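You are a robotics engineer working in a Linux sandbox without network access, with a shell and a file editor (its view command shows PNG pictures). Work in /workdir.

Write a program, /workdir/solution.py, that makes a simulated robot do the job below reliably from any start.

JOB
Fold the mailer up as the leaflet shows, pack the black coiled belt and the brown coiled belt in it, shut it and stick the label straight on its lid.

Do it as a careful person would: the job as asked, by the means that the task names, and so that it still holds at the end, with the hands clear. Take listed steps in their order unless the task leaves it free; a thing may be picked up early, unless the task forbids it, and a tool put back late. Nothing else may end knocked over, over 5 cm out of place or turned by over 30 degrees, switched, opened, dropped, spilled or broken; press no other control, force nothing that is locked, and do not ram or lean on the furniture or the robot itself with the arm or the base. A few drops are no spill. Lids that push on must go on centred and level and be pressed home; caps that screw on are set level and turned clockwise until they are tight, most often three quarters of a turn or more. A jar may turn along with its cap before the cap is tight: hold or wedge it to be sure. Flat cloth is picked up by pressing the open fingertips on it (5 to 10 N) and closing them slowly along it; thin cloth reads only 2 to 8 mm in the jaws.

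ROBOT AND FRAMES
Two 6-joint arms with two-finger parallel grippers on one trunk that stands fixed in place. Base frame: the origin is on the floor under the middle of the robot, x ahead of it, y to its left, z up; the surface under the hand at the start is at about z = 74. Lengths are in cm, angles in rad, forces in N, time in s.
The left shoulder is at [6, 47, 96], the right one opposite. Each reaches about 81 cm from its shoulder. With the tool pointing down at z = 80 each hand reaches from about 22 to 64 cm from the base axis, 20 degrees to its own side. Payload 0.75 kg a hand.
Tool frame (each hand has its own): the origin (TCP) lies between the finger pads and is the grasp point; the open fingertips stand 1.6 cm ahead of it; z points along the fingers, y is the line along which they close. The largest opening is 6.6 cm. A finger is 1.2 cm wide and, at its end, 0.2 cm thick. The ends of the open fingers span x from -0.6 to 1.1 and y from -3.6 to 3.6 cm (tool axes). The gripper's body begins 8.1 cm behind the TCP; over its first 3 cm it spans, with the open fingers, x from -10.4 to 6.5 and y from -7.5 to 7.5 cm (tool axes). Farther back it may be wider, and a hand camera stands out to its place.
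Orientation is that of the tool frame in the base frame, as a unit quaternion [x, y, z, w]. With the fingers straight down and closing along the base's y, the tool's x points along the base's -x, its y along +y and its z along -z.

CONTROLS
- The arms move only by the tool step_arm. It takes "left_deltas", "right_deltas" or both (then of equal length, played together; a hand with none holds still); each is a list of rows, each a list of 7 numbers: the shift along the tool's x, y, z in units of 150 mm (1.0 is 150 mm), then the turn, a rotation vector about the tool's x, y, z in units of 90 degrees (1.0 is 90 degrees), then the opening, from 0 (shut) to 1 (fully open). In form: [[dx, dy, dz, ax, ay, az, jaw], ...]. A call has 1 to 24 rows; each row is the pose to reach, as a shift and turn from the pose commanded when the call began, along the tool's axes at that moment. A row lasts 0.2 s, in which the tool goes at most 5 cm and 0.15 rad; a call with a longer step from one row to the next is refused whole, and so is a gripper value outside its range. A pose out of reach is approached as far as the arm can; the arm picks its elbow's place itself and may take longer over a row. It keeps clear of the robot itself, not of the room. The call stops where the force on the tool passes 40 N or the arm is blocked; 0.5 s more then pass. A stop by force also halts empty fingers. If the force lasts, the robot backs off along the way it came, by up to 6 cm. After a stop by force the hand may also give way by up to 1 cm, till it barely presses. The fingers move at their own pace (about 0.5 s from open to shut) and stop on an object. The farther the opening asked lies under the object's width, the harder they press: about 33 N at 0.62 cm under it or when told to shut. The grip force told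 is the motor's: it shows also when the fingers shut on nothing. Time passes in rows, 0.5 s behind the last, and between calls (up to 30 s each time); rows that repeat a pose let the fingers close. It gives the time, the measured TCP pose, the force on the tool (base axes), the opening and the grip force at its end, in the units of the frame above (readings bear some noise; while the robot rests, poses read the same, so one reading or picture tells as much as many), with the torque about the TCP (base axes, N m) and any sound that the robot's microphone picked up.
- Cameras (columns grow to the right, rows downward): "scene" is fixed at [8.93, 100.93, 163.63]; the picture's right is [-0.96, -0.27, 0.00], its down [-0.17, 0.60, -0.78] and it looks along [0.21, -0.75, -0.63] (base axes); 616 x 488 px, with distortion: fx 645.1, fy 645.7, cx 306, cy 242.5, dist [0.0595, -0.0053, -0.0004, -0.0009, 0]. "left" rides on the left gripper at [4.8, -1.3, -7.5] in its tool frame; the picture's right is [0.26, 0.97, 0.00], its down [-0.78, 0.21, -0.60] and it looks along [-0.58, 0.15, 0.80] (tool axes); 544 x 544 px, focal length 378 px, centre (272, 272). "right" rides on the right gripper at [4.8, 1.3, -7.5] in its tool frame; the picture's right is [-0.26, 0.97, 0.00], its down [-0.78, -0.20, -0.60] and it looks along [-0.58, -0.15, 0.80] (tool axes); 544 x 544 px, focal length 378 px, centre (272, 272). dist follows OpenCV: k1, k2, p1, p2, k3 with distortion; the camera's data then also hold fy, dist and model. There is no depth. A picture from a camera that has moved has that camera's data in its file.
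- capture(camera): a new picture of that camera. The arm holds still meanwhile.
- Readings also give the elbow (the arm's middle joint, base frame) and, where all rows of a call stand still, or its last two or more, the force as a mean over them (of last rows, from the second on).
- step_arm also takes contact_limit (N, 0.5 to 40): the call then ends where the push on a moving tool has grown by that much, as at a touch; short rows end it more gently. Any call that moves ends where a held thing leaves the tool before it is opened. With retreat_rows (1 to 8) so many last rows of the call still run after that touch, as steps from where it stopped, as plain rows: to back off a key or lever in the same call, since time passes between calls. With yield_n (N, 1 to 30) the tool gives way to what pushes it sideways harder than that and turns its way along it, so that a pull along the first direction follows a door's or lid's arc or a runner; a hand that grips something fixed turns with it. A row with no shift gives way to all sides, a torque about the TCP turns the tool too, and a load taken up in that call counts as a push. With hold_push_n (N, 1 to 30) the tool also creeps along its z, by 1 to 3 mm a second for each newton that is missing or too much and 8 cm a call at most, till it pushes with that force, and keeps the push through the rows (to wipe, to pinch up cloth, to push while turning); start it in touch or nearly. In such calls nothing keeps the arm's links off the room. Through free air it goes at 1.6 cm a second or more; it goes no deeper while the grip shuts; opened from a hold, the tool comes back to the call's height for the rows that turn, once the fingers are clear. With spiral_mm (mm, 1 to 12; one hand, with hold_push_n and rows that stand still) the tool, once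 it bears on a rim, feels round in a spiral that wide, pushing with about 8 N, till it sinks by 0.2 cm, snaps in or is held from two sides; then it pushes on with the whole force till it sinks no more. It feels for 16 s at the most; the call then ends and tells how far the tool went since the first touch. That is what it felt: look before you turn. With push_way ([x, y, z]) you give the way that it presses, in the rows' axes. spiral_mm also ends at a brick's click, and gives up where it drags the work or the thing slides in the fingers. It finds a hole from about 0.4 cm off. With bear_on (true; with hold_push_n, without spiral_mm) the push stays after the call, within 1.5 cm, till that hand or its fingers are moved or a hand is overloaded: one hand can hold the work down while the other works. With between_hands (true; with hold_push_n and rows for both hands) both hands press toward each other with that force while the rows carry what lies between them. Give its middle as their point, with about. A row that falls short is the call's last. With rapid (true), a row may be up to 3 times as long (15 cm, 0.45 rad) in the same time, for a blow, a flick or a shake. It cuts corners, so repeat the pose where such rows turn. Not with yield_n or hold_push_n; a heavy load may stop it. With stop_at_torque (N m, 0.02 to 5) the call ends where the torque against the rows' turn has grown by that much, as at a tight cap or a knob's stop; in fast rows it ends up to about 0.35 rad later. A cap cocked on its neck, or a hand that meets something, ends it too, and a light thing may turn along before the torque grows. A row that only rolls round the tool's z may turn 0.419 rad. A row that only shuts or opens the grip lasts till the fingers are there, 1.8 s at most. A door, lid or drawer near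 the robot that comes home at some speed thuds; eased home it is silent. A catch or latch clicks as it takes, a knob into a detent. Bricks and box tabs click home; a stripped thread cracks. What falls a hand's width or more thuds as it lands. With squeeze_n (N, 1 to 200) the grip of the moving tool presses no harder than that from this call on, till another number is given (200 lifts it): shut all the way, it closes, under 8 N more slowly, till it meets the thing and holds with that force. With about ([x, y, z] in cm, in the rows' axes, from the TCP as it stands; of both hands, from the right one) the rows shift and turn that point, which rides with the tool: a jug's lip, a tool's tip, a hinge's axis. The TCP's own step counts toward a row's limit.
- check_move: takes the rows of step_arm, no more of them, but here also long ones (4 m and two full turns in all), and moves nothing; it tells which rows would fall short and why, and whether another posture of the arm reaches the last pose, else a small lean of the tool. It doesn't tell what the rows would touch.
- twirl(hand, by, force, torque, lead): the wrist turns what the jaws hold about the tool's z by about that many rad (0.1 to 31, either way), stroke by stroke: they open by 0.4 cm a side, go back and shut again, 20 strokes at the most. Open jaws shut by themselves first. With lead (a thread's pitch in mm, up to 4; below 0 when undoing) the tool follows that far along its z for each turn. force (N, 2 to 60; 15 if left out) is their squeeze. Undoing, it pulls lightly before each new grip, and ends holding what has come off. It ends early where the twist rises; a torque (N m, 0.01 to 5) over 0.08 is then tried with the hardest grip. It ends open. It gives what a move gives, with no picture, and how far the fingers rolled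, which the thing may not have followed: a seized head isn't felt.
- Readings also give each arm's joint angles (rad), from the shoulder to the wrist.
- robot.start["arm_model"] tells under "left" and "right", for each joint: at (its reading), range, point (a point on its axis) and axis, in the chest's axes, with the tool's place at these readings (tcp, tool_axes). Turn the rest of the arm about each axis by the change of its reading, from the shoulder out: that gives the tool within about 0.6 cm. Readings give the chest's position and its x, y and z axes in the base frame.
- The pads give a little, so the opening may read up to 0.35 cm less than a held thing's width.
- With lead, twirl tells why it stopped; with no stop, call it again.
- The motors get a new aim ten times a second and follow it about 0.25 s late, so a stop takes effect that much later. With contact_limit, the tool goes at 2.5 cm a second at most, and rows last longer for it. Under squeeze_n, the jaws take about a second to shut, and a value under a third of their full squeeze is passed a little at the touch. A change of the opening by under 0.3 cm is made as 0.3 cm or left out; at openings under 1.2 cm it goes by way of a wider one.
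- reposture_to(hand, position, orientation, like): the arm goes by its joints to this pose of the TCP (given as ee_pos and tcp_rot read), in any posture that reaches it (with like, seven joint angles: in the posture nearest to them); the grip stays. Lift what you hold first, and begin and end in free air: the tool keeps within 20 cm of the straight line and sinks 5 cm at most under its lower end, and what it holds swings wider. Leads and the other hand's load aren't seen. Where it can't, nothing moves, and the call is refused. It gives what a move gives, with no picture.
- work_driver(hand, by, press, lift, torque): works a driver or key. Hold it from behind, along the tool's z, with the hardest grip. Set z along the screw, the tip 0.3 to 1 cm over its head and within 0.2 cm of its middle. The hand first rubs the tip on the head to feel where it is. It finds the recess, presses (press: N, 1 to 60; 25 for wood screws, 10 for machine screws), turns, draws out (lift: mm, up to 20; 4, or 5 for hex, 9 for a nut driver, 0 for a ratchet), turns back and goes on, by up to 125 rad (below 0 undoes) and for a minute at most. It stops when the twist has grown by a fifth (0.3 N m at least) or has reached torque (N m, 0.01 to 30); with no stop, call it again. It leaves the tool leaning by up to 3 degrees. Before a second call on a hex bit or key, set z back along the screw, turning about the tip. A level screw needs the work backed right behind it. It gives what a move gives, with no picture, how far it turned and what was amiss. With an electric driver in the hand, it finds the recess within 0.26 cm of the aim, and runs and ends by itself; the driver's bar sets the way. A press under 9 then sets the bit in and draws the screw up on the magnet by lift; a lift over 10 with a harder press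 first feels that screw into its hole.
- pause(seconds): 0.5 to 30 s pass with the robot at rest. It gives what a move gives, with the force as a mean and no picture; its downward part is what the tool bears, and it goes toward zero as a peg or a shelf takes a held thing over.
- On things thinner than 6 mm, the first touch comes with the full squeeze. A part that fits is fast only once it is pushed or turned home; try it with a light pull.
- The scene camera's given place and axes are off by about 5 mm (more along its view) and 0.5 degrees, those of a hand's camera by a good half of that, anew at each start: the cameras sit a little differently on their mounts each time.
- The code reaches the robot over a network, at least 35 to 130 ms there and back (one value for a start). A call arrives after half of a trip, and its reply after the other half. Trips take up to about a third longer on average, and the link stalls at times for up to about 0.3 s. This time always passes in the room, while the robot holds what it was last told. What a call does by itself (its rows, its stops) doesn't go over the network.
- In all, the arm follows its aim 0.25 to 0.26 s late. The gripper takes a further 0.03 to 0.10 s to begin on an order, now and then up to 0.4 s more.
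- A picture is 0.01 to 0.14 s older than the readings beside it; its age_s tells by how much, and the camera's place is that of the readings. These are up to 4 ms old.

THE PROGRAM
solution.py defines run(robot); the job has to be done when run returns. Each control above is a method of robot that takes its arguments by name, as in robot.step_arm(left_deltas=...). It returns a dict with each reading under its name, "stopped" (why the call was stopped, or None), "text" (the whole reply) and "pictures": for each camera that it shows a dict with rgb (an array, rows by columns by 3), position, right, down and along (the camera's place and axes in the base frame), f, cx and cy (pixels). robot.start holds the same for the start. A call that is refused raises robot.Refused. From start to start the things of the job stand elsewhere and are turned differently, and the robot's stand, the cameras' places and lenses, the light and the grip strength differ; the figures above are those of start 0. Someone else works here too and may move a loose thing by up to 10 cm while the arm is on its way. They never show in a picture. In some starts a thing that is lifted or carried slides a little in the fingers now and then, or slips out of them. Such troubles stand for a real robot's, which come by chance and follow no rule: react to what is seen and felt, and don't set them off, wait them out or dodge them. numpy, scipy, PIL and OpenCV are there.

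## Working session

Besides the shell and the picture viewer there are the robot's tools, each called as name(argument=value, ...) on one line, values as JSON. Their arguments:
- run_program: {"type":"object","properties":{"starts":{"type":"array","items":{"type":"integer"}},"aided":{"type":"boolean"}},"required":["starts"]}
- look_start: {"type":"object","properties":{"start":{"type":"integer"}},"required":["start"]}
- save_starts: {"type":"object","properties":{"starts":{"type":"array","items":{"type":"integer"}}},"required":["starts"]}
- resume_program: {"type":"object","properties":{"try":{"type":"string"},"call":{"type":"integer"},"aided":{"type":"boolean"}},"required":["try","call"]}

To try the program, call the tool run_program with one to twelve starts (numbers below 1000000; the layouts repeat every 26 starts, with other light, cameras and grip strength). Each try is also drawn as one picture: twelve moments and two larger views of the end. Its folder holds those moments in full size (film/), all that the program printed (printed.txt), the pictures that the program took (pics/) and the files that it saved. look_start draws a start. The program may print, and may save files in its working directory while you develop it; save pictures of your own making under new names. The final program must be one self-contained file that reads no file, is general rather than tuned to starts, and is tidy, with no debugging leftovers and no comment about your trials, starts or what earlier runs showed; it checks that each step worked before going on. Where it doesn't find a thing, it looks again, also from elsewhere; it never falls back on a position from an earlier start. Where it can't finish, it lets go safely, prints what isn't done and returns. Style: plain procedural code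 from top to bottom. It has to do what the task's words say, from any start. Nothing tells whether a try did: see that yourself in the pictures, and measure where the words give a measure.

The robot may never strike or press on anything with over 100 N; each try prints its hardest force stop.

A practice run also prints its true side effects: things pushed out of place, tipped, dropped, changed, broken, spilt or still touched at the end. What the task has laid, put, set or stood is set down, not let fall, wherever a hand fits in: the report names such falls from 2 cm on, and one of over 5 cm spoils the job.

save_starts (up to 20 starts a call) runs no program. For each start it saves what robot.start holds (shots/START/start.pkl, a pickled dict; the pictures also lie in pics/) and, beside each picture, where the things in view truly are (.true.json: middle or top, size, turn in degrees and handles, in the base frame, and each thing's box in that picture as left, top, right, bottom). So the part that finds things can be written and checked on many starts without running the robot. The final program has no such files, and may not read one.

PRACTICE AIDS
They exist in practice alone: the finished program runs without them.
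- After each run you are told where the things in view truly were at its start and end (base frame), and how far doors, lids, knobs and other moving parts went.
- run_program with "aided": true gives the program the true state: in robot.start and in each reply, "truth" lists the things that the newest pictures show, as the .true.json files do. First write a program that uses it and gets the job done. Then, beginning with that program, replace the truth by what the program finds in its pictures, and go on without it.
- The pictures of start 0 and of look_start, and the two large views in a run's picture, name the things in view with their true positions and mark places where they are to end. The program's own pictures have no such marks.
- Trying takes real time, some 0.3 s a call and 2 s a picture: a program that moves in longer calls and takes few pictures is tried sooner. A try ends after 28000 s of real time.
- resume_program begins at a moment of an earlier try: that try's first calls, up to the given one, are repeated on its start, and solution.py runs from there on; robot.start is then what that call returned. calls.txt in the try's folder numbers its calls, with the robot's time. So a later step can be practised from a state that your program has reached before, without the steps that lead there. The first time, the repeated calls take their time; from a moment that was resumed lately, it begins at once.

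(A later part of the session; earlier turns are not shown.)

```bash
cd /workdir && ls -la . src dev tmp/old && wc -l src/*.py tmp/old/*.py && cat src/a_core.py
```

```text
.:
total 72
drwxr-xr-x  9 agent agent  4096 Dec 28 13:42 .
drwxr-xr-x 22 root  root   4096 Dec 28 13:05 ..
-rwxr-xr-x  1 agent agent   146 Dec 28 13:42 build.sh
drwxr-xr-x  2 agent agent  4096 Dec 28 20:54 dev
drwxr-xr-x  2 agent agent  4096 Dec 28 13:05 pics
drwxr-xr-x 84 agent agent  4096 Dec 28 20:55 runs
drwxr-xr-x 28 agent agent  4096 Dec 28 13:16 shots
-rw-r--r--  1 agent agent 30522 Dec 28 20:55 solution.py
drwxr-xr-x  2 agent agent  4096 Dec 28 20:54 src
drwxr-xr-x  3 agent agent  4096 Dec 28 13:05 start0
drwxr-xr-x  6 agent agent  4096 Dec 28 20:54 tmp

dev:
total 196
drwxr-xr-x 2 agent agent 4096 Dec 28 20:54 .
drwxr-xr-x 9 agent agent 4096 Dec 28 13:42 ..
-rw-r--r-- 1 agent agent 1076 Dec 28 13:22 aid.py
-rw-r--r-- 1 agent agent 2939 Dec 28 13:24 base0.py
-rw-r--r-- 1 agent agent  725 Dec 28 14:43 crop.py
-rw-r--r-- 1 agent agent 3651 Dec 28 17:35 dry.py
-rw-r--r-- 1 agent agent  865 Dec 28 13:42 e1.py
-rw-r--r-- 1 agent agent 1038 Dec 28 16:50 e10.py
-rw-r--r-- 1 agent agent  575 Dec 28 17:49 e11.py
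-rw-r--r-- 1 agent agent  370 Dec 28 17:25 e12.py
-rw-r--r-- 1 agent agent  692 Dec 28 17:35 e13.py
-rw-r--r-- 1 agent agent  404 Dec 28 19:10 e14.py
-rw-r--r-- 1 agent agent  641 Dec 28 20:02 e15.py
-rw-r--r-- 1 agent agent  954 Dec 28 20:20 e16.py
-rw-r--r-- 1 agent agent 1112 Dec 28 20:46 e17.py
-rw-r--r-- 1 agent agent 1396 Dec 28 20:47 e18.py
-rw-r--r-- 1 agent agent  846 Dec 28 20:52 e19.py
-rw-r--r-- 1 agent agent 2149 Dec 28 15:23 e2.py
-rw-r--r-- 1 agent agent  749 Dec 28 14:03 e3.py
-rw-r--r-- 1 agent agent  885 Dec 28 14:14 e4.py
-rw-r--r-- 1 agent agent  890 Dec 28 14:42 e5.py
-rw-r--r-- 1 agent agent 1649 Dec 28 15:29 e6.py
-rw-r--r-- 1 agent agent 1073 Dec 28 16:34 e7.py
-rw-r--r-- 1 agent agent  217 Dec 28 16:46 e8.py
-rw-r--r-- 1 agent agent 1653 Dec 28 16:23 e9.py
-rw-r--r-- 1 agent agent  326 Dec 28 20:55 f1.py
-rw-r--r-- 1 agent agent 1179 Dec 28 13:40 fing.py
-rw-r--r-- 1 agent agent 2116 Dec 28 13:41 fing2.py
-rw-r--r-- 1 agent agent 4298 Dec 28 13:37 fit0.py
-rw-r--r-- 1 agent agent 1306 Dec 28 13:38 fit1.py
-rw-r--r-- 1 agent agent 1749 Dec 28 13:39 fit2.py
-rw-r--r-- 1 agent agent 1975 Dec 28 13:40 fit3.py
-rw-r--r-- 1 agent agent  625 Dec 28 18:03 foot.py
-rw-r--r-- 1 agent agent  777 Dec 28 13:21 geo.py
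-rw-r--r-- 1 agent agent 1192 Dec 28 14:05 kfit.py
-rw-r--r-- 1 agent agent 1040 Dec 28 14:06 kfit2.py
-rw-r--r-- 1 agent agent 1239 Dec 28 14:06 kfit3.py
-rw-r--r-- 1 agent agent 1212 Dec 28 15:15 kfit4.py
-rw-r--r-- 1 agent agent 1169 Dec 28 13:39 kin.py
-rw-r--r-- 1 agent agent  504 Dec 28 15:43 mv.py
-rw-r--r-- 1 agent agent 2125 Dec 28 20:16 over.py
-rw-r--r-- 1 agent agent 1542 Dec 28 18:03 rect.py
-rw-r--r-- 1 agent agent  723 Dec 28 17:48 s1.py
-rw-r--r-- 1 agent agent 1830 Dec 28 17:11 s2.py
-rw-r--r-- 1 agent agent 1288 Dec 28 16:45 search.py
-rw-r--r-- 1 agent agent  699 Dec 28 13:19 sheet.py
-rw-r--r-- 1 agent agent  746 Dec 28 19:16 tips.py
-rw-r--r-- 1 agent agent 2057 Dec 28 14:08 top.py

src:
total 48
drwxr-xr-x 2 agent agent  4096 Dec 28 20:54 .
drwxr-xr-x 9 agent agent  4096 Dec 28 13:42 ..
-rw-r--r-- 1 agent agent 12381 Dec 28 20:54 a_core.py
-rw-r--r-- 1 agent agent  9482 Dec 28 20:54 b_vision.py
-rw-r--r-- 1 agent agent  4259 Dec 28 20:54 c_setup.py
-rw-r--r-- 1 agent agent  4074 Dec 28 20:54 z_dev.py

tmp/old:
total 32
drwxr-xr-x 2 agent agent 4096 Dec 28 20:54 .
drwxr-xr-x 6 agent agent 4096 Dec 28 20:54 ..
-rw-r--r-- 1 agent agent 7014 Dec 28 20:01 d_hold.py
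-rw-r--r-- 1 agent agent 8946 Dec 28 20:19 e_fold.py
-rw-r--r-- 1 agent agent 3167 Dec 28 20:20 f_shut.py
  341 src/a_core.py
  202 src/b_vision.py
   94 src/c_setup.py
   67 src/z_dev.py
  174 tmp/old/d_hold.py
  216 tmp/old/e_fold.py
   75 tmp/old/f_shut.py
 1169 total
"""Fold a roll-end mailer, pack two coiled belts in it, shut it and label it.

Lengths are in cm.  The box frame has its origin on the table under the middle of the
mailer's floor, X towards the lid, Y to the left and Z up.
"""
import re
from collections import namedtuple

import cv2
import numpy as np
from scipy.ndimage import map_coordinates
from scipy.optimize import least_squares
from scipy.spatial import cKDTree
from scipy.spatial.transform import Rotation

HANDS = ('left', 'right')
SIDE = {'left': 1, 'right': -1}
OTHER = {'left': 'right', 'right': 'left'}
TABLE = 74.0
X, Y, Z = np.eye(3)
S = {}
# A hand's true place and axes, its opening, and the force that it is to exert (base frame).
Pose = namedtuple('Pose', 'p R jaw push', defaults=[np.zeros(3)])


class Trouble(Exception):
    """A step did not work out."""


# ---------------------------------------------------------------- geometry

def unit(v):
    v = np.asarray(v, float)
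    return v / np.linalg.norm(v)


def rot(axis, a):
    c, s = np.cos(a), np.sin(a)
    return np.array([[[1, 0, 0], [0, c, -s], [0, s, c]],
                     [[c, 0, s], [0, 1, 0], [-s, 0, c]],
                     [[c, -s, 0], [s, c, 0], [0, 0, 1]]][axis], float)


def turn(v):
    return cv2.Rodrigues(np.asarray(v, float))[0]


def turn_of(R):
    return Rotation.from_matrix(R).as_rotvec()


def frame(z, y):
    """Tool axes with the fingers along z that close as nearly along y as can be."""
    z = unit(z)
    y = unit(np.asarray(y, float) - z * np.dot(y, z))
    return np.column_stack([np.cross(y, z), y, z])


def wrap(a):
    return (a + np.pi) % (2 * np.pi) - np.pi


def sin(deg):
    return np.sin(np.radians(deg))


def cos(deg):
    return np.cos(np.radians(deg))


DOWN = frame([0, 0, -1], [0, 1, 0])

# ---------------------------------------------------------------- arm model

UPPER, FORE, WRIST, KINK = 30.594, 30.0, 19.97, 0.1974
STIFFNESS = 100 * np.array([95, 300, 300, 70, 80, 80.0])
GAP = 6.59
TIP_X, TIP_Z = 0.31, 1.65


def shoulder(h):
    return np.array([6.0, 47.0 * SIDE[h], 96.0])


def forward(h, q):
    """TCP and tool axes at these joint angles."""
    waist = rot(2, q[0])
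    fore = waist @ rot(1, q[1] + q[2])
    R = fore @ rot(2, q[3]) @ rot(1, q[4]) @ rot(2, q[5])
    upper = waist @ rot(1, q[1] + KINK)
    return shoulder(h) + UPPER * upper[:, 2] + FORE * fore[:, 2] + WRIST * R[:, 2], R


def inverse(h, p, R):
    """Joint angles for a pose, elbow up and wrist bent forward."""
    w = p - WRIST * R[:, 2] - shoulder(h)
    d = min(np.linalg.norm(w), UPPER + FORE - 1e-3)
    q0 = np.arctan2(w[1], w[0])
    q1 = (np.arctan2(np.hypot(w[0], w[1]), w[2]) - KINK
          - np.arccos((UPPER ** 2 + d * d - FORE ** 2) / (2 * UPPER * d)))
    q2 = np.pi + KINK - np.arccos((UPPER ** 2 + FORE ** 2 - d * d) / (2 * UPPER * FORE))
    E = (rot(2, q0) @ rot(1, q1 + q2)).T @ R
    return np.array([q0, q1, q2, np.arctan2(E[1, 2], E[0, 2]), np.arccos(np.clip(E[2, 2], -1, 1)),
                     np.arctan2(E[2, 1], -E[2, 0])])


def slack(h, p, R):
    """How far a pose lies inside what the arm does well; below 0 it lies outside."""
    q = inverse(h, p, R)
    reach = np.linalg.norm(p - WRIST * R[:, 2] - shoulder(h))
    return min((59.6 - reach) / 10, 1.15 - q[1], 2.95 - q[2], 2.6 - abs(q[3]), q[4] - 0.15,
               2.1 - q[4], 2.95 - abs(q[5]))


def joint_error(cal, q):
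    """True joint angles minus their readings."""
    e = cal[:6].copy()
    e[1] += cal[12] * (np.sin(q[1] + KINK) - 0.7)
    e[2] += cal[13] * (np.sin(q[1] + q[2]) - 0.9)
    return e


def read_pose(h):
    r = S['reply']
    return np.array(r[h + '_ee_pos'], float), Rotation.from_quat(r[h + '_tcp_rot']).as_matrix()


def read_joints(h):
    return inverse(h, *read_pose(h))


def true_pose(h):
    """Where the hand really is, by the calibrated model."""
    if 'rehearsal' in S:
        return S[h]['goal'][:2]
    q = read_joints(h)
    return forward(h, q + joint_error(S[h]['cal'], q))


# ---------------------------------------------------------------- moving

def begin(robot):
    S.clear()
    S.update(robot=robot, reply=robot.start, fold=dict.fromkeys(PANELS, 0.0), white={}, belts={})
    for h in HANDS:
        S[h] = dict(cal=np.zeros(14), goal=Pose(None, None, 1.0), holds=None)
        resync(h)


def resync(h):
    """At the start and after a stop the robot aims at where the hand is."""
    arm = S[h]
    arm.update(sent=read_pose(h), q=read_joints(h), way=np.zeros(6), goal=Pose(*true_pose(h), arm['goal'].jaw))


def command_for(h, pose):
    """What to ask for so that the hand truly gets to a pose and pushes there, for all friction and sag."""
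    arm = S[h]
    q = inverse(h, pose.p, pose.R)
    q = q - joint_error(arm['cal'], q - arm['cal'][:6])
    if np.any(pose.push):
        ends = [p + TIP_Z * R[:, 2] for p, R in (forward(h, q + d) for d in 1e-4 * np.eye(7, 6))]
        q = q + (np.array(ends[:6]) - ends[6]) @ pose.push / 1e-4 / STIFFNESS
    arm['way'] = np.clip(arm['way'] + wrap(q - arm['q']) / 0.0015, -1, 1)
    arm['q'] = q
    load = np.sin(q[1] + KINK) + 0.6 * np.sin(q[1] + q[2])
    friction = np.array([2.7, 4.5 + 7 * load, 7.2, 2, 2.5, 2]) / 1000
    return forward(h, q + friction * arm['way'] - [0, (13 * load - 8.5) / 1000, 0, 0, 0, 0])


def between(a, b, t):
    return Pose(a.p + (b.p - a.p) * t, a.R @ turn(turn_of(a.R.T @ b.R) * t), a.jaw + (b.jaw - a.jaw) * t,
                a.push + (b.push - a.push) * t)


def rows_for(a, b, step):
    return max(1, int(np.ceil(max(np.linalg.norm(b.p - a.p) / step, abs(b.jaw - a.jaw) / 0.5,
                                  np.linalg.norm(b.push - a.push) / 6,
                                  np.linalg.norm(turn_of(a.R.T @ b.R)) / min(0.11, 0.1 * step)))))


def send(paths, options):
    """Play lists of up to 24 poses, one a row.  Returns why they were cut short, if so, and the rows played."""
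    commands, rows = {}, {}
    for h, path in paths.items():
        p0, R0 = S[h]['sent']
        commands[h] = [command_for(h, pose) for pose in path]
        rows[h + '_deltas'] = [[*(R0.T @ (p - p0) / 15), *(turn_of(R0.T @ R) / (np.pi / 2)),
                                float(np.clip(pose.jaw, 0, 1))] for (p, R), pose in zip(commands[h], path)]
    reply = S['reply'] = S['robot'].step_arm(**rows, **options)
    short = {key.split()[0]: str(reply[key]) for key in reply if 'out of reach' in key}
    cut = reply['stopped'] or ' '.join(short.values())
    row = re.search(r'row (\d+)', cut)
    played = min(int(row.group(1)), len(path)) if row else len(path)
    for h in paths:
        S[h].update(sent=commands[h][played - 1], goal=paths[h][played - 1])
    for h in HANDS:
        if reply['stopped'] or h in short:
            resync(h)
    return cut, played


def move(step=3.0, rest=0, options=None, **ways):
    """Lead one hand or both through poses, by at most `step` cm a row, and stay for `rest` rows."""
    ways = {h: way if isinstance(way, list) else [way] for h, way in ways.items()}
    legs = max(len(way) for way in ways.values())
    ways = {h: [S[h]['goal']] + way + [way[-1]] * (legs - len(way)) for h, way in ways.items()}
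    paths = {h: [] for h in ways}
    for k in range(legs):
        n = max(rows_for(way[k], way[k + 1], step) for way in ways.values())
        for h, way in ways.items():
            paths[h] += [between(way[k], way[k + 1], (i + 1) / n) for i in range(n)]
    for h, path in paths.items():
        path += [path[-1]] * rest
    if 'rehearsal' in S:
        for h, path in paths.items():
            S['rehearsal'] += [(h, pose) for pose in path]
            S[h]['goal'] = path[-1]
        return
    for first in range(0, len(path), 24):
        idle = {h: S[h]['goal'] for h in HANDS if h not in paths and np.any(S[h]['goal'].push)}
        cut, played = send({h: path[first:first + 24] for h, path in paths.items()}, options or {})
        if cut:
            return go_on(cut, {h: path[first + played - 1:] for h, path in paths.items()}, idle, step, options)


def go_on(cut, paths, idle, step, options):
    """A stop takes the push off a resting hand too: put it back, and carry on if the cause is harmless."""
    stopped = S['reply']['stopped']
    if stopped and idle:
        move(**idle)
    if stopped and 'left the tool' not in stopped:
        raise Trouble(cut)
    if not stopped and any(rows_for(S[h]['goal'], path[0]._replace(push=np.zeros(3)), 1.5) > 1
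                           for h, path in paths.items()):
        raise Trouble(cut)
    if all(len(path) > 1 for path in paths.values()):
        move(step, 0, options, **{h: path[1:] for h, path in paths.items()})


def wait(seconds):
    if 'rehearsal' not in S:
        S['reply'] = S['robot'].pause(seconds=seconds)


def gap(h):
    return S['reply'][h + '_finger_gap']


# ---------------------------------------------------------------- the box frame

def box_axes():
    return rot(2, S['box'][2])


def to_base(point):
    return np.array([*S['box'][:2], TABLE]) + box_axes() @ np.asarray(point, float)


def to_box(point):
    return (np.asarray(point, float) - [*S['box'][:2], TABLE]) @ box_axes()


def tip_in_tool(jaw, finger):
    return np.array([TIP_X, finger * jaw * GAP / 2, TIP_Z])


def mirror(h):
    return np.diag([1.0, SIDE[h], 1.0])


def at(h, point, R, jaw=0.0, finger=0, push=(0, 0, 0)):
    """The pose that puts a fingertip (0: the middle of both) at a point of the box frame.

    All is given as for the left hand, and is mirrored for the right one.
    """
    M = mirror(h)
    R = box_axes() @ M @ R @ M
    return Pose(to_base(M @ point) - R @ tip_in_tool(jaw, SIDE[h] * finger), R, jaw, box_axes() @ M @ push)


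def tip(h, finger=0):
    """Where a fingertip is now, in the terms of `at`."""
    p, R = true_pose(h)
    return mirror(h) @ to_box(p + R @ tip_in_tool(S[h]['goal'].jaw, SIDE[h] * finger))


def leaning(x, y, closing=90):
    """Tool axes of a hand whose wrist leans by so many degrees towards X and Y; it closes at an angle to X."""
    return frame([-np.tan(np.radians(x)), -np.tan(np.radians(y)), -1], [cos(closing), sin(closing), 0])


# ---------------------------------------------------------------- the mailer's panels

CARD = 0.28


def both_sides(half):
    return half + [(x, -y) for x, y in half[::-1]]


def panel_table():
    """For each panel: its parent, a point of its crease, the way it points when flat, and its outline."""
    ear = [(5.5, 8.48), (5.5, 12.7), (5.9, 13.05), (9.25, 13.05), (10.63, 10.7), (10.78, 8.48)]
    wing = [(11.25, 7.7), (11.65, 9.2), (12.25, 10.1), (13.0, 10.9), (14.1, 11.75), (15.4, 12.55), (18.4, 12.55),
            (20.05, 7.7)]
    tuck = [(20.97, 7.2), (24.2, 7.2), (25.0, 7.0), (25.6, 6.55), (26.0, 5.9), (26.1, 5.3)]
    table = {'floor': (None, 0, Z, both_sides([(-5.15, 8.82), (5.15, 8.82)])),
             'front': ('floor', 5.15, -X, both_sides([(-11.0, 1.05), (-11.0, 8.48), (-5.15, 8.48)])),
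             'back': ('floor', 5.15, X, both_sides([(5.15, 8.48), (11.06, 8.48)])),
             'lid': ('back', 11.06, X, both_sides([(11.06, 7.7), (20.97, 7.7)])),
             'tuck': ('lid', 20.97, X, both_sides(tuck))}
    for h, s in SIDE.items():
        for name, parent, crease, outline in (
                ('front ear', 'front', 8.48, [(-x, y) for x, y in ear]), ('back ear', 'back', 8.48, ear),
                ('wing', 'lid', 7.7, wing),
                ('outer', 'floor', 8.82, [(-5.25, 8.82), (-5.25, 14.73), (5.25, 14.73), (5.25, 8.82)]),
                ('top', h + ' outer', 14.73, [(-4.85, 14.73), (-4.85, 15.4), (4.85, 15.4), (4.85, 14.73)]),
                ('inner', h + ' top', 15.4, [(-4.85, 15.4), (-4.55, 20.8), (4.55, 20.8), (4.85, 15.4)])):
            table[h + ' ' + name] = (parent, crease, s * Y, [(x, s * y) for x, y in outline])
    return table


PANELS = panel_table()


def panel_pose(name, fold):
    """The turn and shift that take a panel from where it lay flat to where the creases' angles put it."""
    parent, crease, way, _ = PANELS[name]
    if parent is None:
        return np.eye(3), np.zeros(3)
    R, t = panel_pose(parent, fold)
    hinge, bend = crease * way + CARD / 2 * Z, turn(np.radians(fold.get(name, 0)) * np.cross(way, Z))
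    return R @ bend, R @ (hinge - bend @ hinge) + t


def folded(name, points, fold):
    R, t = panel_pose(name, fold)
    return np.asarray(points, float) @ R.T + t
```

```bash
cd /workdir && cat src/b_vision.py src/c_setup.py src/z_dev.py dev/f1.py build.sh
```

```text
# ---------------------------------------------------------------- cameras

MOUNT = np.array([4.82, -1.28, -7.48]), turn([-0.5436, -0.4184, 1.264])
FINGER_OUTLINES = (np.array([(100, 171.5), (149, 165), (154.8, 166.5), (152.5, 200), (128, 245)]),
                   np.array([(440, 254), (393.5, 225.5), (391, 225.3), (376.5, 253), (385, 303)]))
HALF_OUTLINE = np.array([
    (-9.97, 0), (-10.1, 0.52), (-10.5, 0.92), (-11.0, 1.05), (-11.0, 8.48), (-10.78, 8.5), (-10.63, 10.7),
    (-9.25, 13.05), (-5.9, 13.05), (-5.5, 12.7), (-5.25, 12.7), (-5.25, 14.6), (-4.85, 14.6), (-4.55, 20.8),
    (-0.9, 20.8), (-0.75, 21.15), (0.75, 21.15), (0.9, 20.8), (4.55, 20.8), (4.85, 14.6), (5.25, 14.6),
    (5.25, 12.7), (5.5, 12.7), (5.9, 13.05), (9.25, 13.05), (10.63, 10.7), (10.78, 8.5), (11.25, 7.75),
    (11.65, 9.2), (12.25, 10.1), (13.0, 10.9), (14.1, 11.75), (15.4, 12.55), (18.4, 12.55), (20.05, 7.75),
    (20.85, 7.75), (20.85, 7.2), (24.2, 7.2), (25.0, 7.0), (25.6, 6.55), (26.0, 5.9), (26.1, 5.3), (26.1, 0)])
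OUTLINE = np.vstack([HALF_OUTLINE, (HALF_OUTLINE * [1, -1])[-2:0:-1]])


def mount(h, cal):
    """Place and axes of a hand's camera in its tool frame."""
    c, R = MOUNT
    if h == 'right':
        c, R = c * [1, -1, 1], np.diag([1, -1, 1]) @ R @ np.diag([-1, 1, 1])
    return c + cal[6:9], turn(cal[9:12]) @ R


def place_camera(view, cal):
    """Set a hand picture's camera from its joint readings and a calibration."""
    p, R = forward(view['name'], view['q'] + joint_error(cal, view['q']))
    c, axes = mount(view['name'], cal)
    view['place'], view['axes'] = p + R @ c, R @ axes


def white_of(rgb):
    """A camera's colour cast, from the bright and nearly grey parts of a picture."""
    pixels = rgb.reshape(-1, 3)[::7]
    grey = pixels.mean(1)
    tint = pixels[(grey > np.percentile(grey, 55)) & (pixels.max(1) < 250)]
    tint = tint / tint.mean(1, keepdims=True)
    warmth = tint[:, 0] - tint[:, 2]
    return np.median(tint[warmth < np.percentile(warmth, 10) + 0.1], 0)


def view_of(name, pic):
    """A picture with its camera, a grey image and a measure of how card-coloured it is."""
    rgb = cv2.GaussianBlur(pic['rgb'].astype(np.float32), (0, 0), 0.8)
    if name not in S['white']:
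        S['white'][name] = white_of(rgb)
    rgb = rgb / S['white'][name]
    return dict(name=name, rgb=rgb, grey=rgb.mean(2), warm=rgb[..., 0] - rgb[..., 2],
                f=np.array([pic['f'], pic.get('fy', pic['f'])]), centre=np.array([pic['cx'], pic['cy']]) - 0.5,
                dist=pic.get('dist'), place=np.array(pic['position']),
                axes=np.column_stack([pic['right'], pic['down'], pic['along']]))


def look(name):
    view = view_of(name, S['robot'].capture(camera=name)['pictures'][name])
    if name in HANDS:
        view['q'] = read_joints(name)
        place_camera(view, S[name]['cal'])
    elif 'scene' in S:
        view['place'], view['axes'] = S['scene']
    return view


def project(view, points):
    Q = (points - view['place']) @ view['axes']
    xy = Q[..., :2] / np.maximum(Q[..., 2:], 1e-3)
    if view['dist'] is not None:
        k1, k2, p1, p2, k3 = view['dist']
        xy = np.clip(xy, -1.5, 1.5)
        x, y = xy[..., 0], xy[..., 1]
        r2 = x * x + y * y
        g = 1 + r2 * (k1 + r2 * (k2 + r2 * k3))
        xy = np.stack([x * g + 2 * p1 * x * y + p2 * (r2 + 2 * x * x),
                       y * g + p1 * (r2 + 2 * y * y) + 2 * p2 * x * y], -1)
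    return view['centre'] + view['f'] * xy


def sample(image, uv, order=1):
    return map_coordinates(image, [uv[..., 1], uv[..., 0]], order=order, mode='constant')


def placed(points, box):
    return np.asarray(points, float) @ rot(2, box[2]).T + [box[0], box[1], TABLE]


def along_outline(polygon, step, shortest):
    """Points along a clockwise polygon with their outward normals."""
    points, normals = [], []
    for a, b in zip(polygon, np.roll(polygon, -1, 0)):
        length = np.linalg.norm(b - a)
        if length >= shortest:
            d = (b - a) / length
            n = max(1, int((length - 0.3) / step))
            for t in (np.arange(n) + 0.5) / n:
                points.append([*(a + d * (0.15 + t * (length - 0.3))), CARD])
                normals.append([-d[1], d[0], 0])
    return np.array(points), np.array(normals)


RIM, RIM_OUT = along_outline(OUTLINE, 0.35, 0.9)


def find_edges(view, points, outward, reach):
    """Near each model point, where the card's colour ends: usable ones, pixels, pixel normals."""
    u = project(view, points)
    t = project(view, points + 0.05 * np.cross([0, 0, 1], outward)) - u
    n = np.column_stack([t[:, 1], -t[:, 0]]) / (np.linalg.norm(t, axis=1, keepdims=True) + 1e-9)
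    n *= np.sign(((project(view, points + 0.05 * outward) - u) * n).sum(1))[:, None]
    s = np.arange(-reach - 1.5, reach + 1.6, 0.5)
    profile = sample(view['warm'], u[:, None] + s[None, :, None] * n[:, None])
    drop, s = profile[:, :-6] - profile[:, 6:], s[3:-3]
    k = np.clip((drop * (1 - 0.3 * (s / reach) ** 2)).argmax(1), 1, len(s) - 2)
    a, b, c = (drop[np.arange(len(k)), k + d] for d in (-1, 0, 1))
    edge = u + (s[k] + 0.25 * np.clip((a - c) / np.minimum(a - 2 * b + c, -1e-6), -1, 1))[:, None] * n
    inside = sample(view['grey'], edge - 4 * n)
    good = ((b > 0.09 * inside) & (inside > 25) & (sample(view['grey'], edge + 9 * n) > 0.5 * inside)
            & ((points - view['place']) @ view['axes'][:, 2] > 3))
    return good, edge, n


def match_blank(view, box):
    """Match the flat blank's outline in one picture whose camera may be some degrees off."""
    view = dict(view)
    points, outward = placed(RIM, box), RIM_OUT @ rot(2, box[2]).T
    share = view['warm'] / (view['grey'] + 20)
    card = (share > 0.17).astype(np.float32)
    bare = ((share < 0.12) & (view['grey'] > 50)).astype(np.float32)
    axes, best = view['axes'], (-1, None)
    for a in np.radians(np.arange(-8, 8.1)):
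        for b in np.radians(np.arange(-8, 8.1)):
            view['axes'] = axes @ turn([a, b, 0])
            score = (sample(card, project(view, points - 0.6 * outward), 0)
                     * sample(bare, project(view, points + 0.6 * outward), 0)).sum()
            best = max(best, (score, view['axes']), key=lambda x: x[0])
    view['axes'] = best[1]
    for reach in (30, 22, 15, 10, 6, 4, 3):
        good, edge, n = find_edges(view, points, outward, reach)
        if good.sum() < 30:
            return None
        axes, place = view['axes'], view['place']

        def misfit(v):
            view['axes'], view['place'] = axes @ turn(v[:3]), place + v[3:]
            return np.r_[((project(view, points[good]) - edge[good]) * n[good]).sum(1), v[3:] * reach / 12]
        left = misfit(least_squares(misfit, np.zeros(6), loss='cauchy', f_scale=reach / 5).x)[:-3]
    close = np.flatnonzero(good)[abs(left) < 1.5]
    if len(close) < 50 or len(close) < 0.7 * good.sum():
        return None
    return RIM[close], edge[close], n[close]


def find_fingertips(h, views):
    """The pixels of the two open fingertips, from pictures with different backgrounds."""
    grey = np.minimum(np.mean([v['grey'] for v in views], 0), 110)
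    if h == 'right':
        grey = grey[:, ::-1]
    found = []
    for sign, outline in zip((1, -1), FINGER_OUTLINES):
        points, normals = [], []
        for a, b in zip(outline[:-1], outline[1:]):
            length = np.linalg.norm(b - a)
            if length > 10:
                d = (b - a) / length
                points += [a + d * t for t in np.linspace(3, length - 3, 12)]
                normals += [sign * np.array([d[1], -d[0]])] * 12
        shift = np.zeros(2)
        for span in (np.arange(-40, 41.0), np.arange(-1, 1.01, 0.1)):
            shifts = shift + np.stack(np.meshgrid(span, span), -1).reshape(-1, 2)
            uv, n = shifts[:, None] + np.array(points), 1.2 * np.array(normals)
            contrast = (sample(grey, uv + n) - sample(grey, uv - n)).reshape(len(shifts), 3, -1).mean(2)
            shift = shifts[np.sqrt(np.maximum(contrast, 0)).sum(1).argmax()]
        found.append(outline[2:4].mean(0) + shift)
    if h == 'right':
        found = [[grey.shape[1] - 1 - u, v] for u, v in found[::-1]]
    return np.array(found)


def fit_arms(views):
    """Joint offsets and camera mounts of both arms, and the blank's place, from its outline."""
    tips = {h: find_fingertips(h, [v for v in views if v['name'] == h]) for h in HANDS}
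    views = [v for v in views if v['match'] is not None]
    spread = np.r_[[0.03] * 6, [0.3] * 3, [0.006] * 3, [0.008] * 2]
    scale = np.r_[spread, spread, 2, 2, 0.1]
    start = np.r_[np.zeros(28), S['box']]
    start[[13, 27]] = 0.01

    def misfit(v):
        cal = {'left': v[:14], 'right': v[14:28]}
        parts = [(v - start) / scale]
        for view in views:
            place_camera(view, cal[view['name']])
            points, edge, n = view['match']
            parts.append(((project(view, placed(points, v[28:])) - edge) * n).sum(1) / 3)
        for h in HANDS:
            place, axes = mount(h, cal[h])
            ends = np.array([[TIP_X, -3.28, TIP_Z], [TIP_X, 3.28, TIP_Z]])
            parts.append((project({**views[0], 'place': place, 'axes': axes}, ends) - tips[h]).ravel() / 0.7)
        return np.concatenate(parts)
    fit = least_squares(misfit, start, x_scale=scale, loss='soft_l1')
    S['left']['cal'], S['right']['cal'], S['box'] = fit.x[:14], fit.x[14:28], fit.x[28:]
    return 3 * np.median(abs(misfit(fit.x)[31:]))


# ---------------------------------------------------------------- getting ready

MAP_STEP = 0.5
MAP = np.stack([*np.meshgrid(np.arange(5, 90, MAP_STEP), np.arange(-60, 75, MAP_STEP), indexing='ij'),
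                np.full((170, 270), TABLE)], -1)


def park_pose(h):
    return Pose(np.array([27.0, 36.0 * SIDE[h], 101.0]), DOWN, 1.0)


def viewing_pose(target, distance, lean, roll):
    """A pose whose camera looks at a point, the fingers leaning by (x, y) and rolled."""
    R = frame([lean[0], lean[1], -1], [-sin(roll), cos(roll), 0])
    return Pose(target - R @ (np.array([4.8, 0, -7.5]) + distance * unit([-0.42, 0, 0.9])), R, 1.0)


def overview():
    """Pictures of the whole table from high above."""
    views = []
    for h, s in SIDE.items():
        for x, y, lean in ((38, 4, (-0.2, -0.45)), (58, 18, (0.05, -0.3)), (42, 38, (-0.25, 0))):
            move(step=4, **{h: viewing_pose(np.array([x, s * y, TABLE]), 44, (lean[0], s * lean[1]), 0)})
            views.append(look(h))
        move(step=4, **{h: park_pose(h)})
    return views + [look('scene')]


def card_and_table(view):
    """Masks of the pixels that are card-coloured and of those that are as pale as the table."""
    share = view['warm'] / (view['grey'] + 20)
    return ((share > 0.2) & (share < 0.8) & (view['grey'] > 30),
            (abs(share) < 0.12) & (view['grey'] > 0.45 * np.percentile(view['grey'], 90)))


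def mapped(view, image):
    """An image as it falls on the table."""
    ahead = (MAP - view['place']) @ view['axes'][:, 2] > 1
    return sample(image.astype(np.float32), project(view, MAP)) * ahead


def find_blank(views):
    """The rough place of the flat blank, or None."""
    card, table = (sum(mapped(view, card_and_table(view)[k]) for view in views) for k in (0, 1))
    evidence = np.pad(((card - table) / (card + table + 0.3)).astype(np.float32), 60)
    best = (0.35, None)
    for yaw in np.radians(np.arange(-180, 180, 3)):
        shape = np.zeros((121, 121), np.float32)
        corners = np.int32((OUTLINE @ rot(2, yaw)[:2, :2].T / MAP_STEP + 60.5)[:, ::-1])
        cv2.polylines(shape, [corners], True, -1, 12)
        cv2.fillPoly(shape, [corners], 1)
        score = cv2.matchTemplate(evidence, shape, cv2.TM_CCORR) / abs(shape).sum()
        i, j = np.unravel_index(score.argmax(), score.shape)
        if score[i, j] > best[0]:
            best = (score[i, j], np.r_[MAP[i, j, :2], yaw])
    return best[1]


def calibration_poses(h):
    """Some well spread poses from which the hand sees much of the blank's outline."""
    rng = np.random.default_rng(0)
    poses = []
    for _ in range(8000):
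        target = to_base([rng.uniform(-3, 16), rng.uniform(-11, 11), 0])
        pose = viewing_pose(target, rng.uniform(20, 32), rng.uniform(-0.7, 0.7, 2), rng.uniform(-100, 100))
        p, R = pose[:2]
        if (86 < p[2] < 98 and 27 < p[0] < 50 and (p - 20 * R[:, 2])[0] > 26 and slack(h, p, R) > 0.15
                and abs(inverse(h, p, R)[3]) < 1.3):
            poses.append(pose)
    if len(poses) < 20:
        raise Trouble('the mailer lies out of reach')
    joints = np.array([inverse(h, pose.p, pose.R) for pose in poses[:250]]) * [2, 2, 1.5, 1, 1, 0.6]
    chosen = [int(np.argmin(np.linalg.norm(joints - joints.mean(0), axis=1)))]
    while len(chosen) < 7:
        chosen.append(int(np.argmax(np.linalg.norm(joints[:, None] - joints[chosen], axis=2).min(1))))
    return [poses[i] for i in sorted(chosen, key=lambda i: joints[i, 5])]


def calibrate():
    """Learn how each hand and its camera really sit, from pictures of the blank.  True if they all agree."""
    views = []
    for h in HANDS:
        for pose in calibration_poses(h):
            move(step=4, **{h: pose})
            views.append(look(h))
            views[-1]['match'] = match_blank(views[-1], S['box'])
        move(step=4, **{h: park_pose(h)})
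    if any(sum(v['name'] == h and v['match'] is not None for v in views) < 4 for h in HANDS):
        return False
    misfit = fit_arms(views)
    print('calibrated', round(misfit, 2), [0 if v['match'] is None else len(v['match'][0]) for v in views])
    for h in HANDS:
        S[h]['goal'] = Pose(*forward(h, S[h]['q'] + joint_error(S[h]['cal'], S[h]['q'])), 1.0)
    return misfit < 1.5


# ================================================================ development hooks
import pickle, sys, copy
np.set_printoptions(precision=2, suppress=True, linewidth=160)
LOG, MOVES, WARNED = [], [], set()
NAMES = {'front': 'front wall', 'back': 'back wall', 'lid': 'lid', 'tuck': 'tuck flap'}
for _h in HANDS:
    NAMES.update({_h + ' ' + a: _h + ' ' + b for a, b in (('front ear', 'front ear'), ('back ear', 'back ear'), ('wing', 'lid wing'), ('outer', 'outer wall'), ('top', 'wall top'), ('inner', 'inner wall'))})
def dry(): return 'DRY' in globals()
_PLAIN = {'move', 'send', 'go_on', 'look', 'tag', 'warn', 'run', '<module>', 'ensure', '<lambda>', '<listcomp>', '<dictcomp>', 'capture', 'step_arm', 'pause', 'check_path', 'bend', 'check_fold', 'observe', '_note', 'main'}
def tag(n=2):
    f = sys._getframe(1); names = []
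    while f:
        if f.f_globals is globals() and f.f_code.co_name not in _PLAIN and not f.f_code.co_name.startswith('_'): names.append(f.f_code.co_name)
        f = f.f_back
    return '/'.join(names[:n][::-1])
def warn(kind, who, *rest):
    key = (kind, who, tag(3))
    if key not in WARNED: print('  !!', kind, tag(3), who, *rest)
    WARNED.add(key)
class Spy:
    def __init__(s, robot): s.r = robot; s.start = robot.start; s.Refused = robot.Refused; s.n = 0; s.last = None
    def _note(s, reply):
        s.n += 1; s.last = reply
        if reply.get('truth'): S['truth'] = reply['truth']
        for k in reply:
            if k not in s.start and not any(w in k for w in ('mean force', 'joints allow', 'truth', 'stops so far')):
                print('  **', tag(), 't=%.0f' % reply['time_s'], k[:32], ':', str(reply[k])[:70])
        return reply
    def capture(s, **k): return s._note(s.r.capture(**k))
    def step_arm(s, **k): return s._note(s.r.step_arm(**k))
    def pause(s, **k): return s._note(s.r.pause(**k))
_begin, _look, _send = begin, look, send
def begin(robot): _begin(Spy(robot))
def look(name):
    view = _look(name); reply = S['robot'].last
    if not dry():
        LOG.append(dict(name=name, jpg=cv2.imencode('.jpg', reply['pictures'][name]['rgb'], [cv2.IMWRITE_JPEG_QUALITY, 96, cv2.IMWRITE_JPEG_SAMPLING_FACTOR, cv2.IMWRITE_JPEG_SAMPLING_FACTOR_444])[1], pic={k: v for k, v in reply['pictures'][name].items() if k != 'rgb'},
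                    view={k: v for k, v in view.items() if k not in ('rgb', 'grey', 'warm')}, fold=dict(S['fold']), white=S['white'][name], call=S['robot'].n,
                    truth=reply.get('truth'), box=np.array(S.get('box', [0, 0, 0])), tag=tag(3), t=S['reply']['time_s'], hands={h: (*true_pose(h), gap(h) / GAP) for h in HANDS}))
    return view
def send(paths, options):
    if dry() and 'check_path' in globals():
        for h, path in paths.items(): check_path(h, path)
    out = _send(paths, options); reply = S['reply']
    MOVES.append({h: dict(sent=S[h]['sent'], read=read_pose(h), F=reply[h+'_contact_force'], gap=gap(h), goal=tuple(S[h]['goal']), true=true_pose(h), stopped=out[0], tag=tag(3), t=reply['time_s'], moved=h in paths, box=np.array(S.get('box', [0, 0, 0])), call=S['robot'].n) for h in HANDS})
    return out
def T():
    return {t['name']: t for t in S.get('truth') or S['robot'].start.get('truth') or []}
def now(name):
    return T().get('mailer ' + NAMES[name], {}).get('now', np.nan)
def true_box():
    m = T()['mailer']; return np.array([*m['centre'][:2], np.radians(m['yaw'] + 90)])
def short(n): return ''.join(w[0] for w in n.split()) if ' ' in n else n
def force(h):
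    return mirror(h) @ box_axes().T @ np.array(S['reply'][h + '_contact_force'])
def save_state(name):
    d = {k: (dict(v, goal=tuple(v['goal'])) if k in HANDS else v) for k, v in S.items() if k not in ('robot', 'reply')}
    d['calls'] = S['robot'].n
    pickle.dump(d, open(name + '.pkl', 'wb'))
def load_state(path):
    S.update(pickle.load(open(path, 'rb')))
    S['robot'].n = S.pop('calls')
    for h in HANDS: S[h]['goal'] = Pose(*S[h]['goal'])
def dump():
    if not dry(): pickle.dump(LOG, open('log.pkl', 'wb')); pickle.dump(MOVES, open('moves.pkl', 'wb'))
def run(robot):
    begin(robot)
    S['box']=find_blank([view_of(n,p) for n,p in robot.start['pictures'].items()]); t=true_box()
    move(step=4,left=park_pose('left'),right=park_pose('right'))
    ok=calibrate(); print(ok,(S['box']-t)*[1,1,57.3],(true_box()-t)*[1,1,57.3])
    views=overview()
    save_state('cal'); dump()
#!/bin/bash
cd /workdir; cat src/[a-y]_*.py src/z_dev.py $1 > solution.py; python3 -c "import ast;ast.parse(open('/workdir/solution.py').read())"
```

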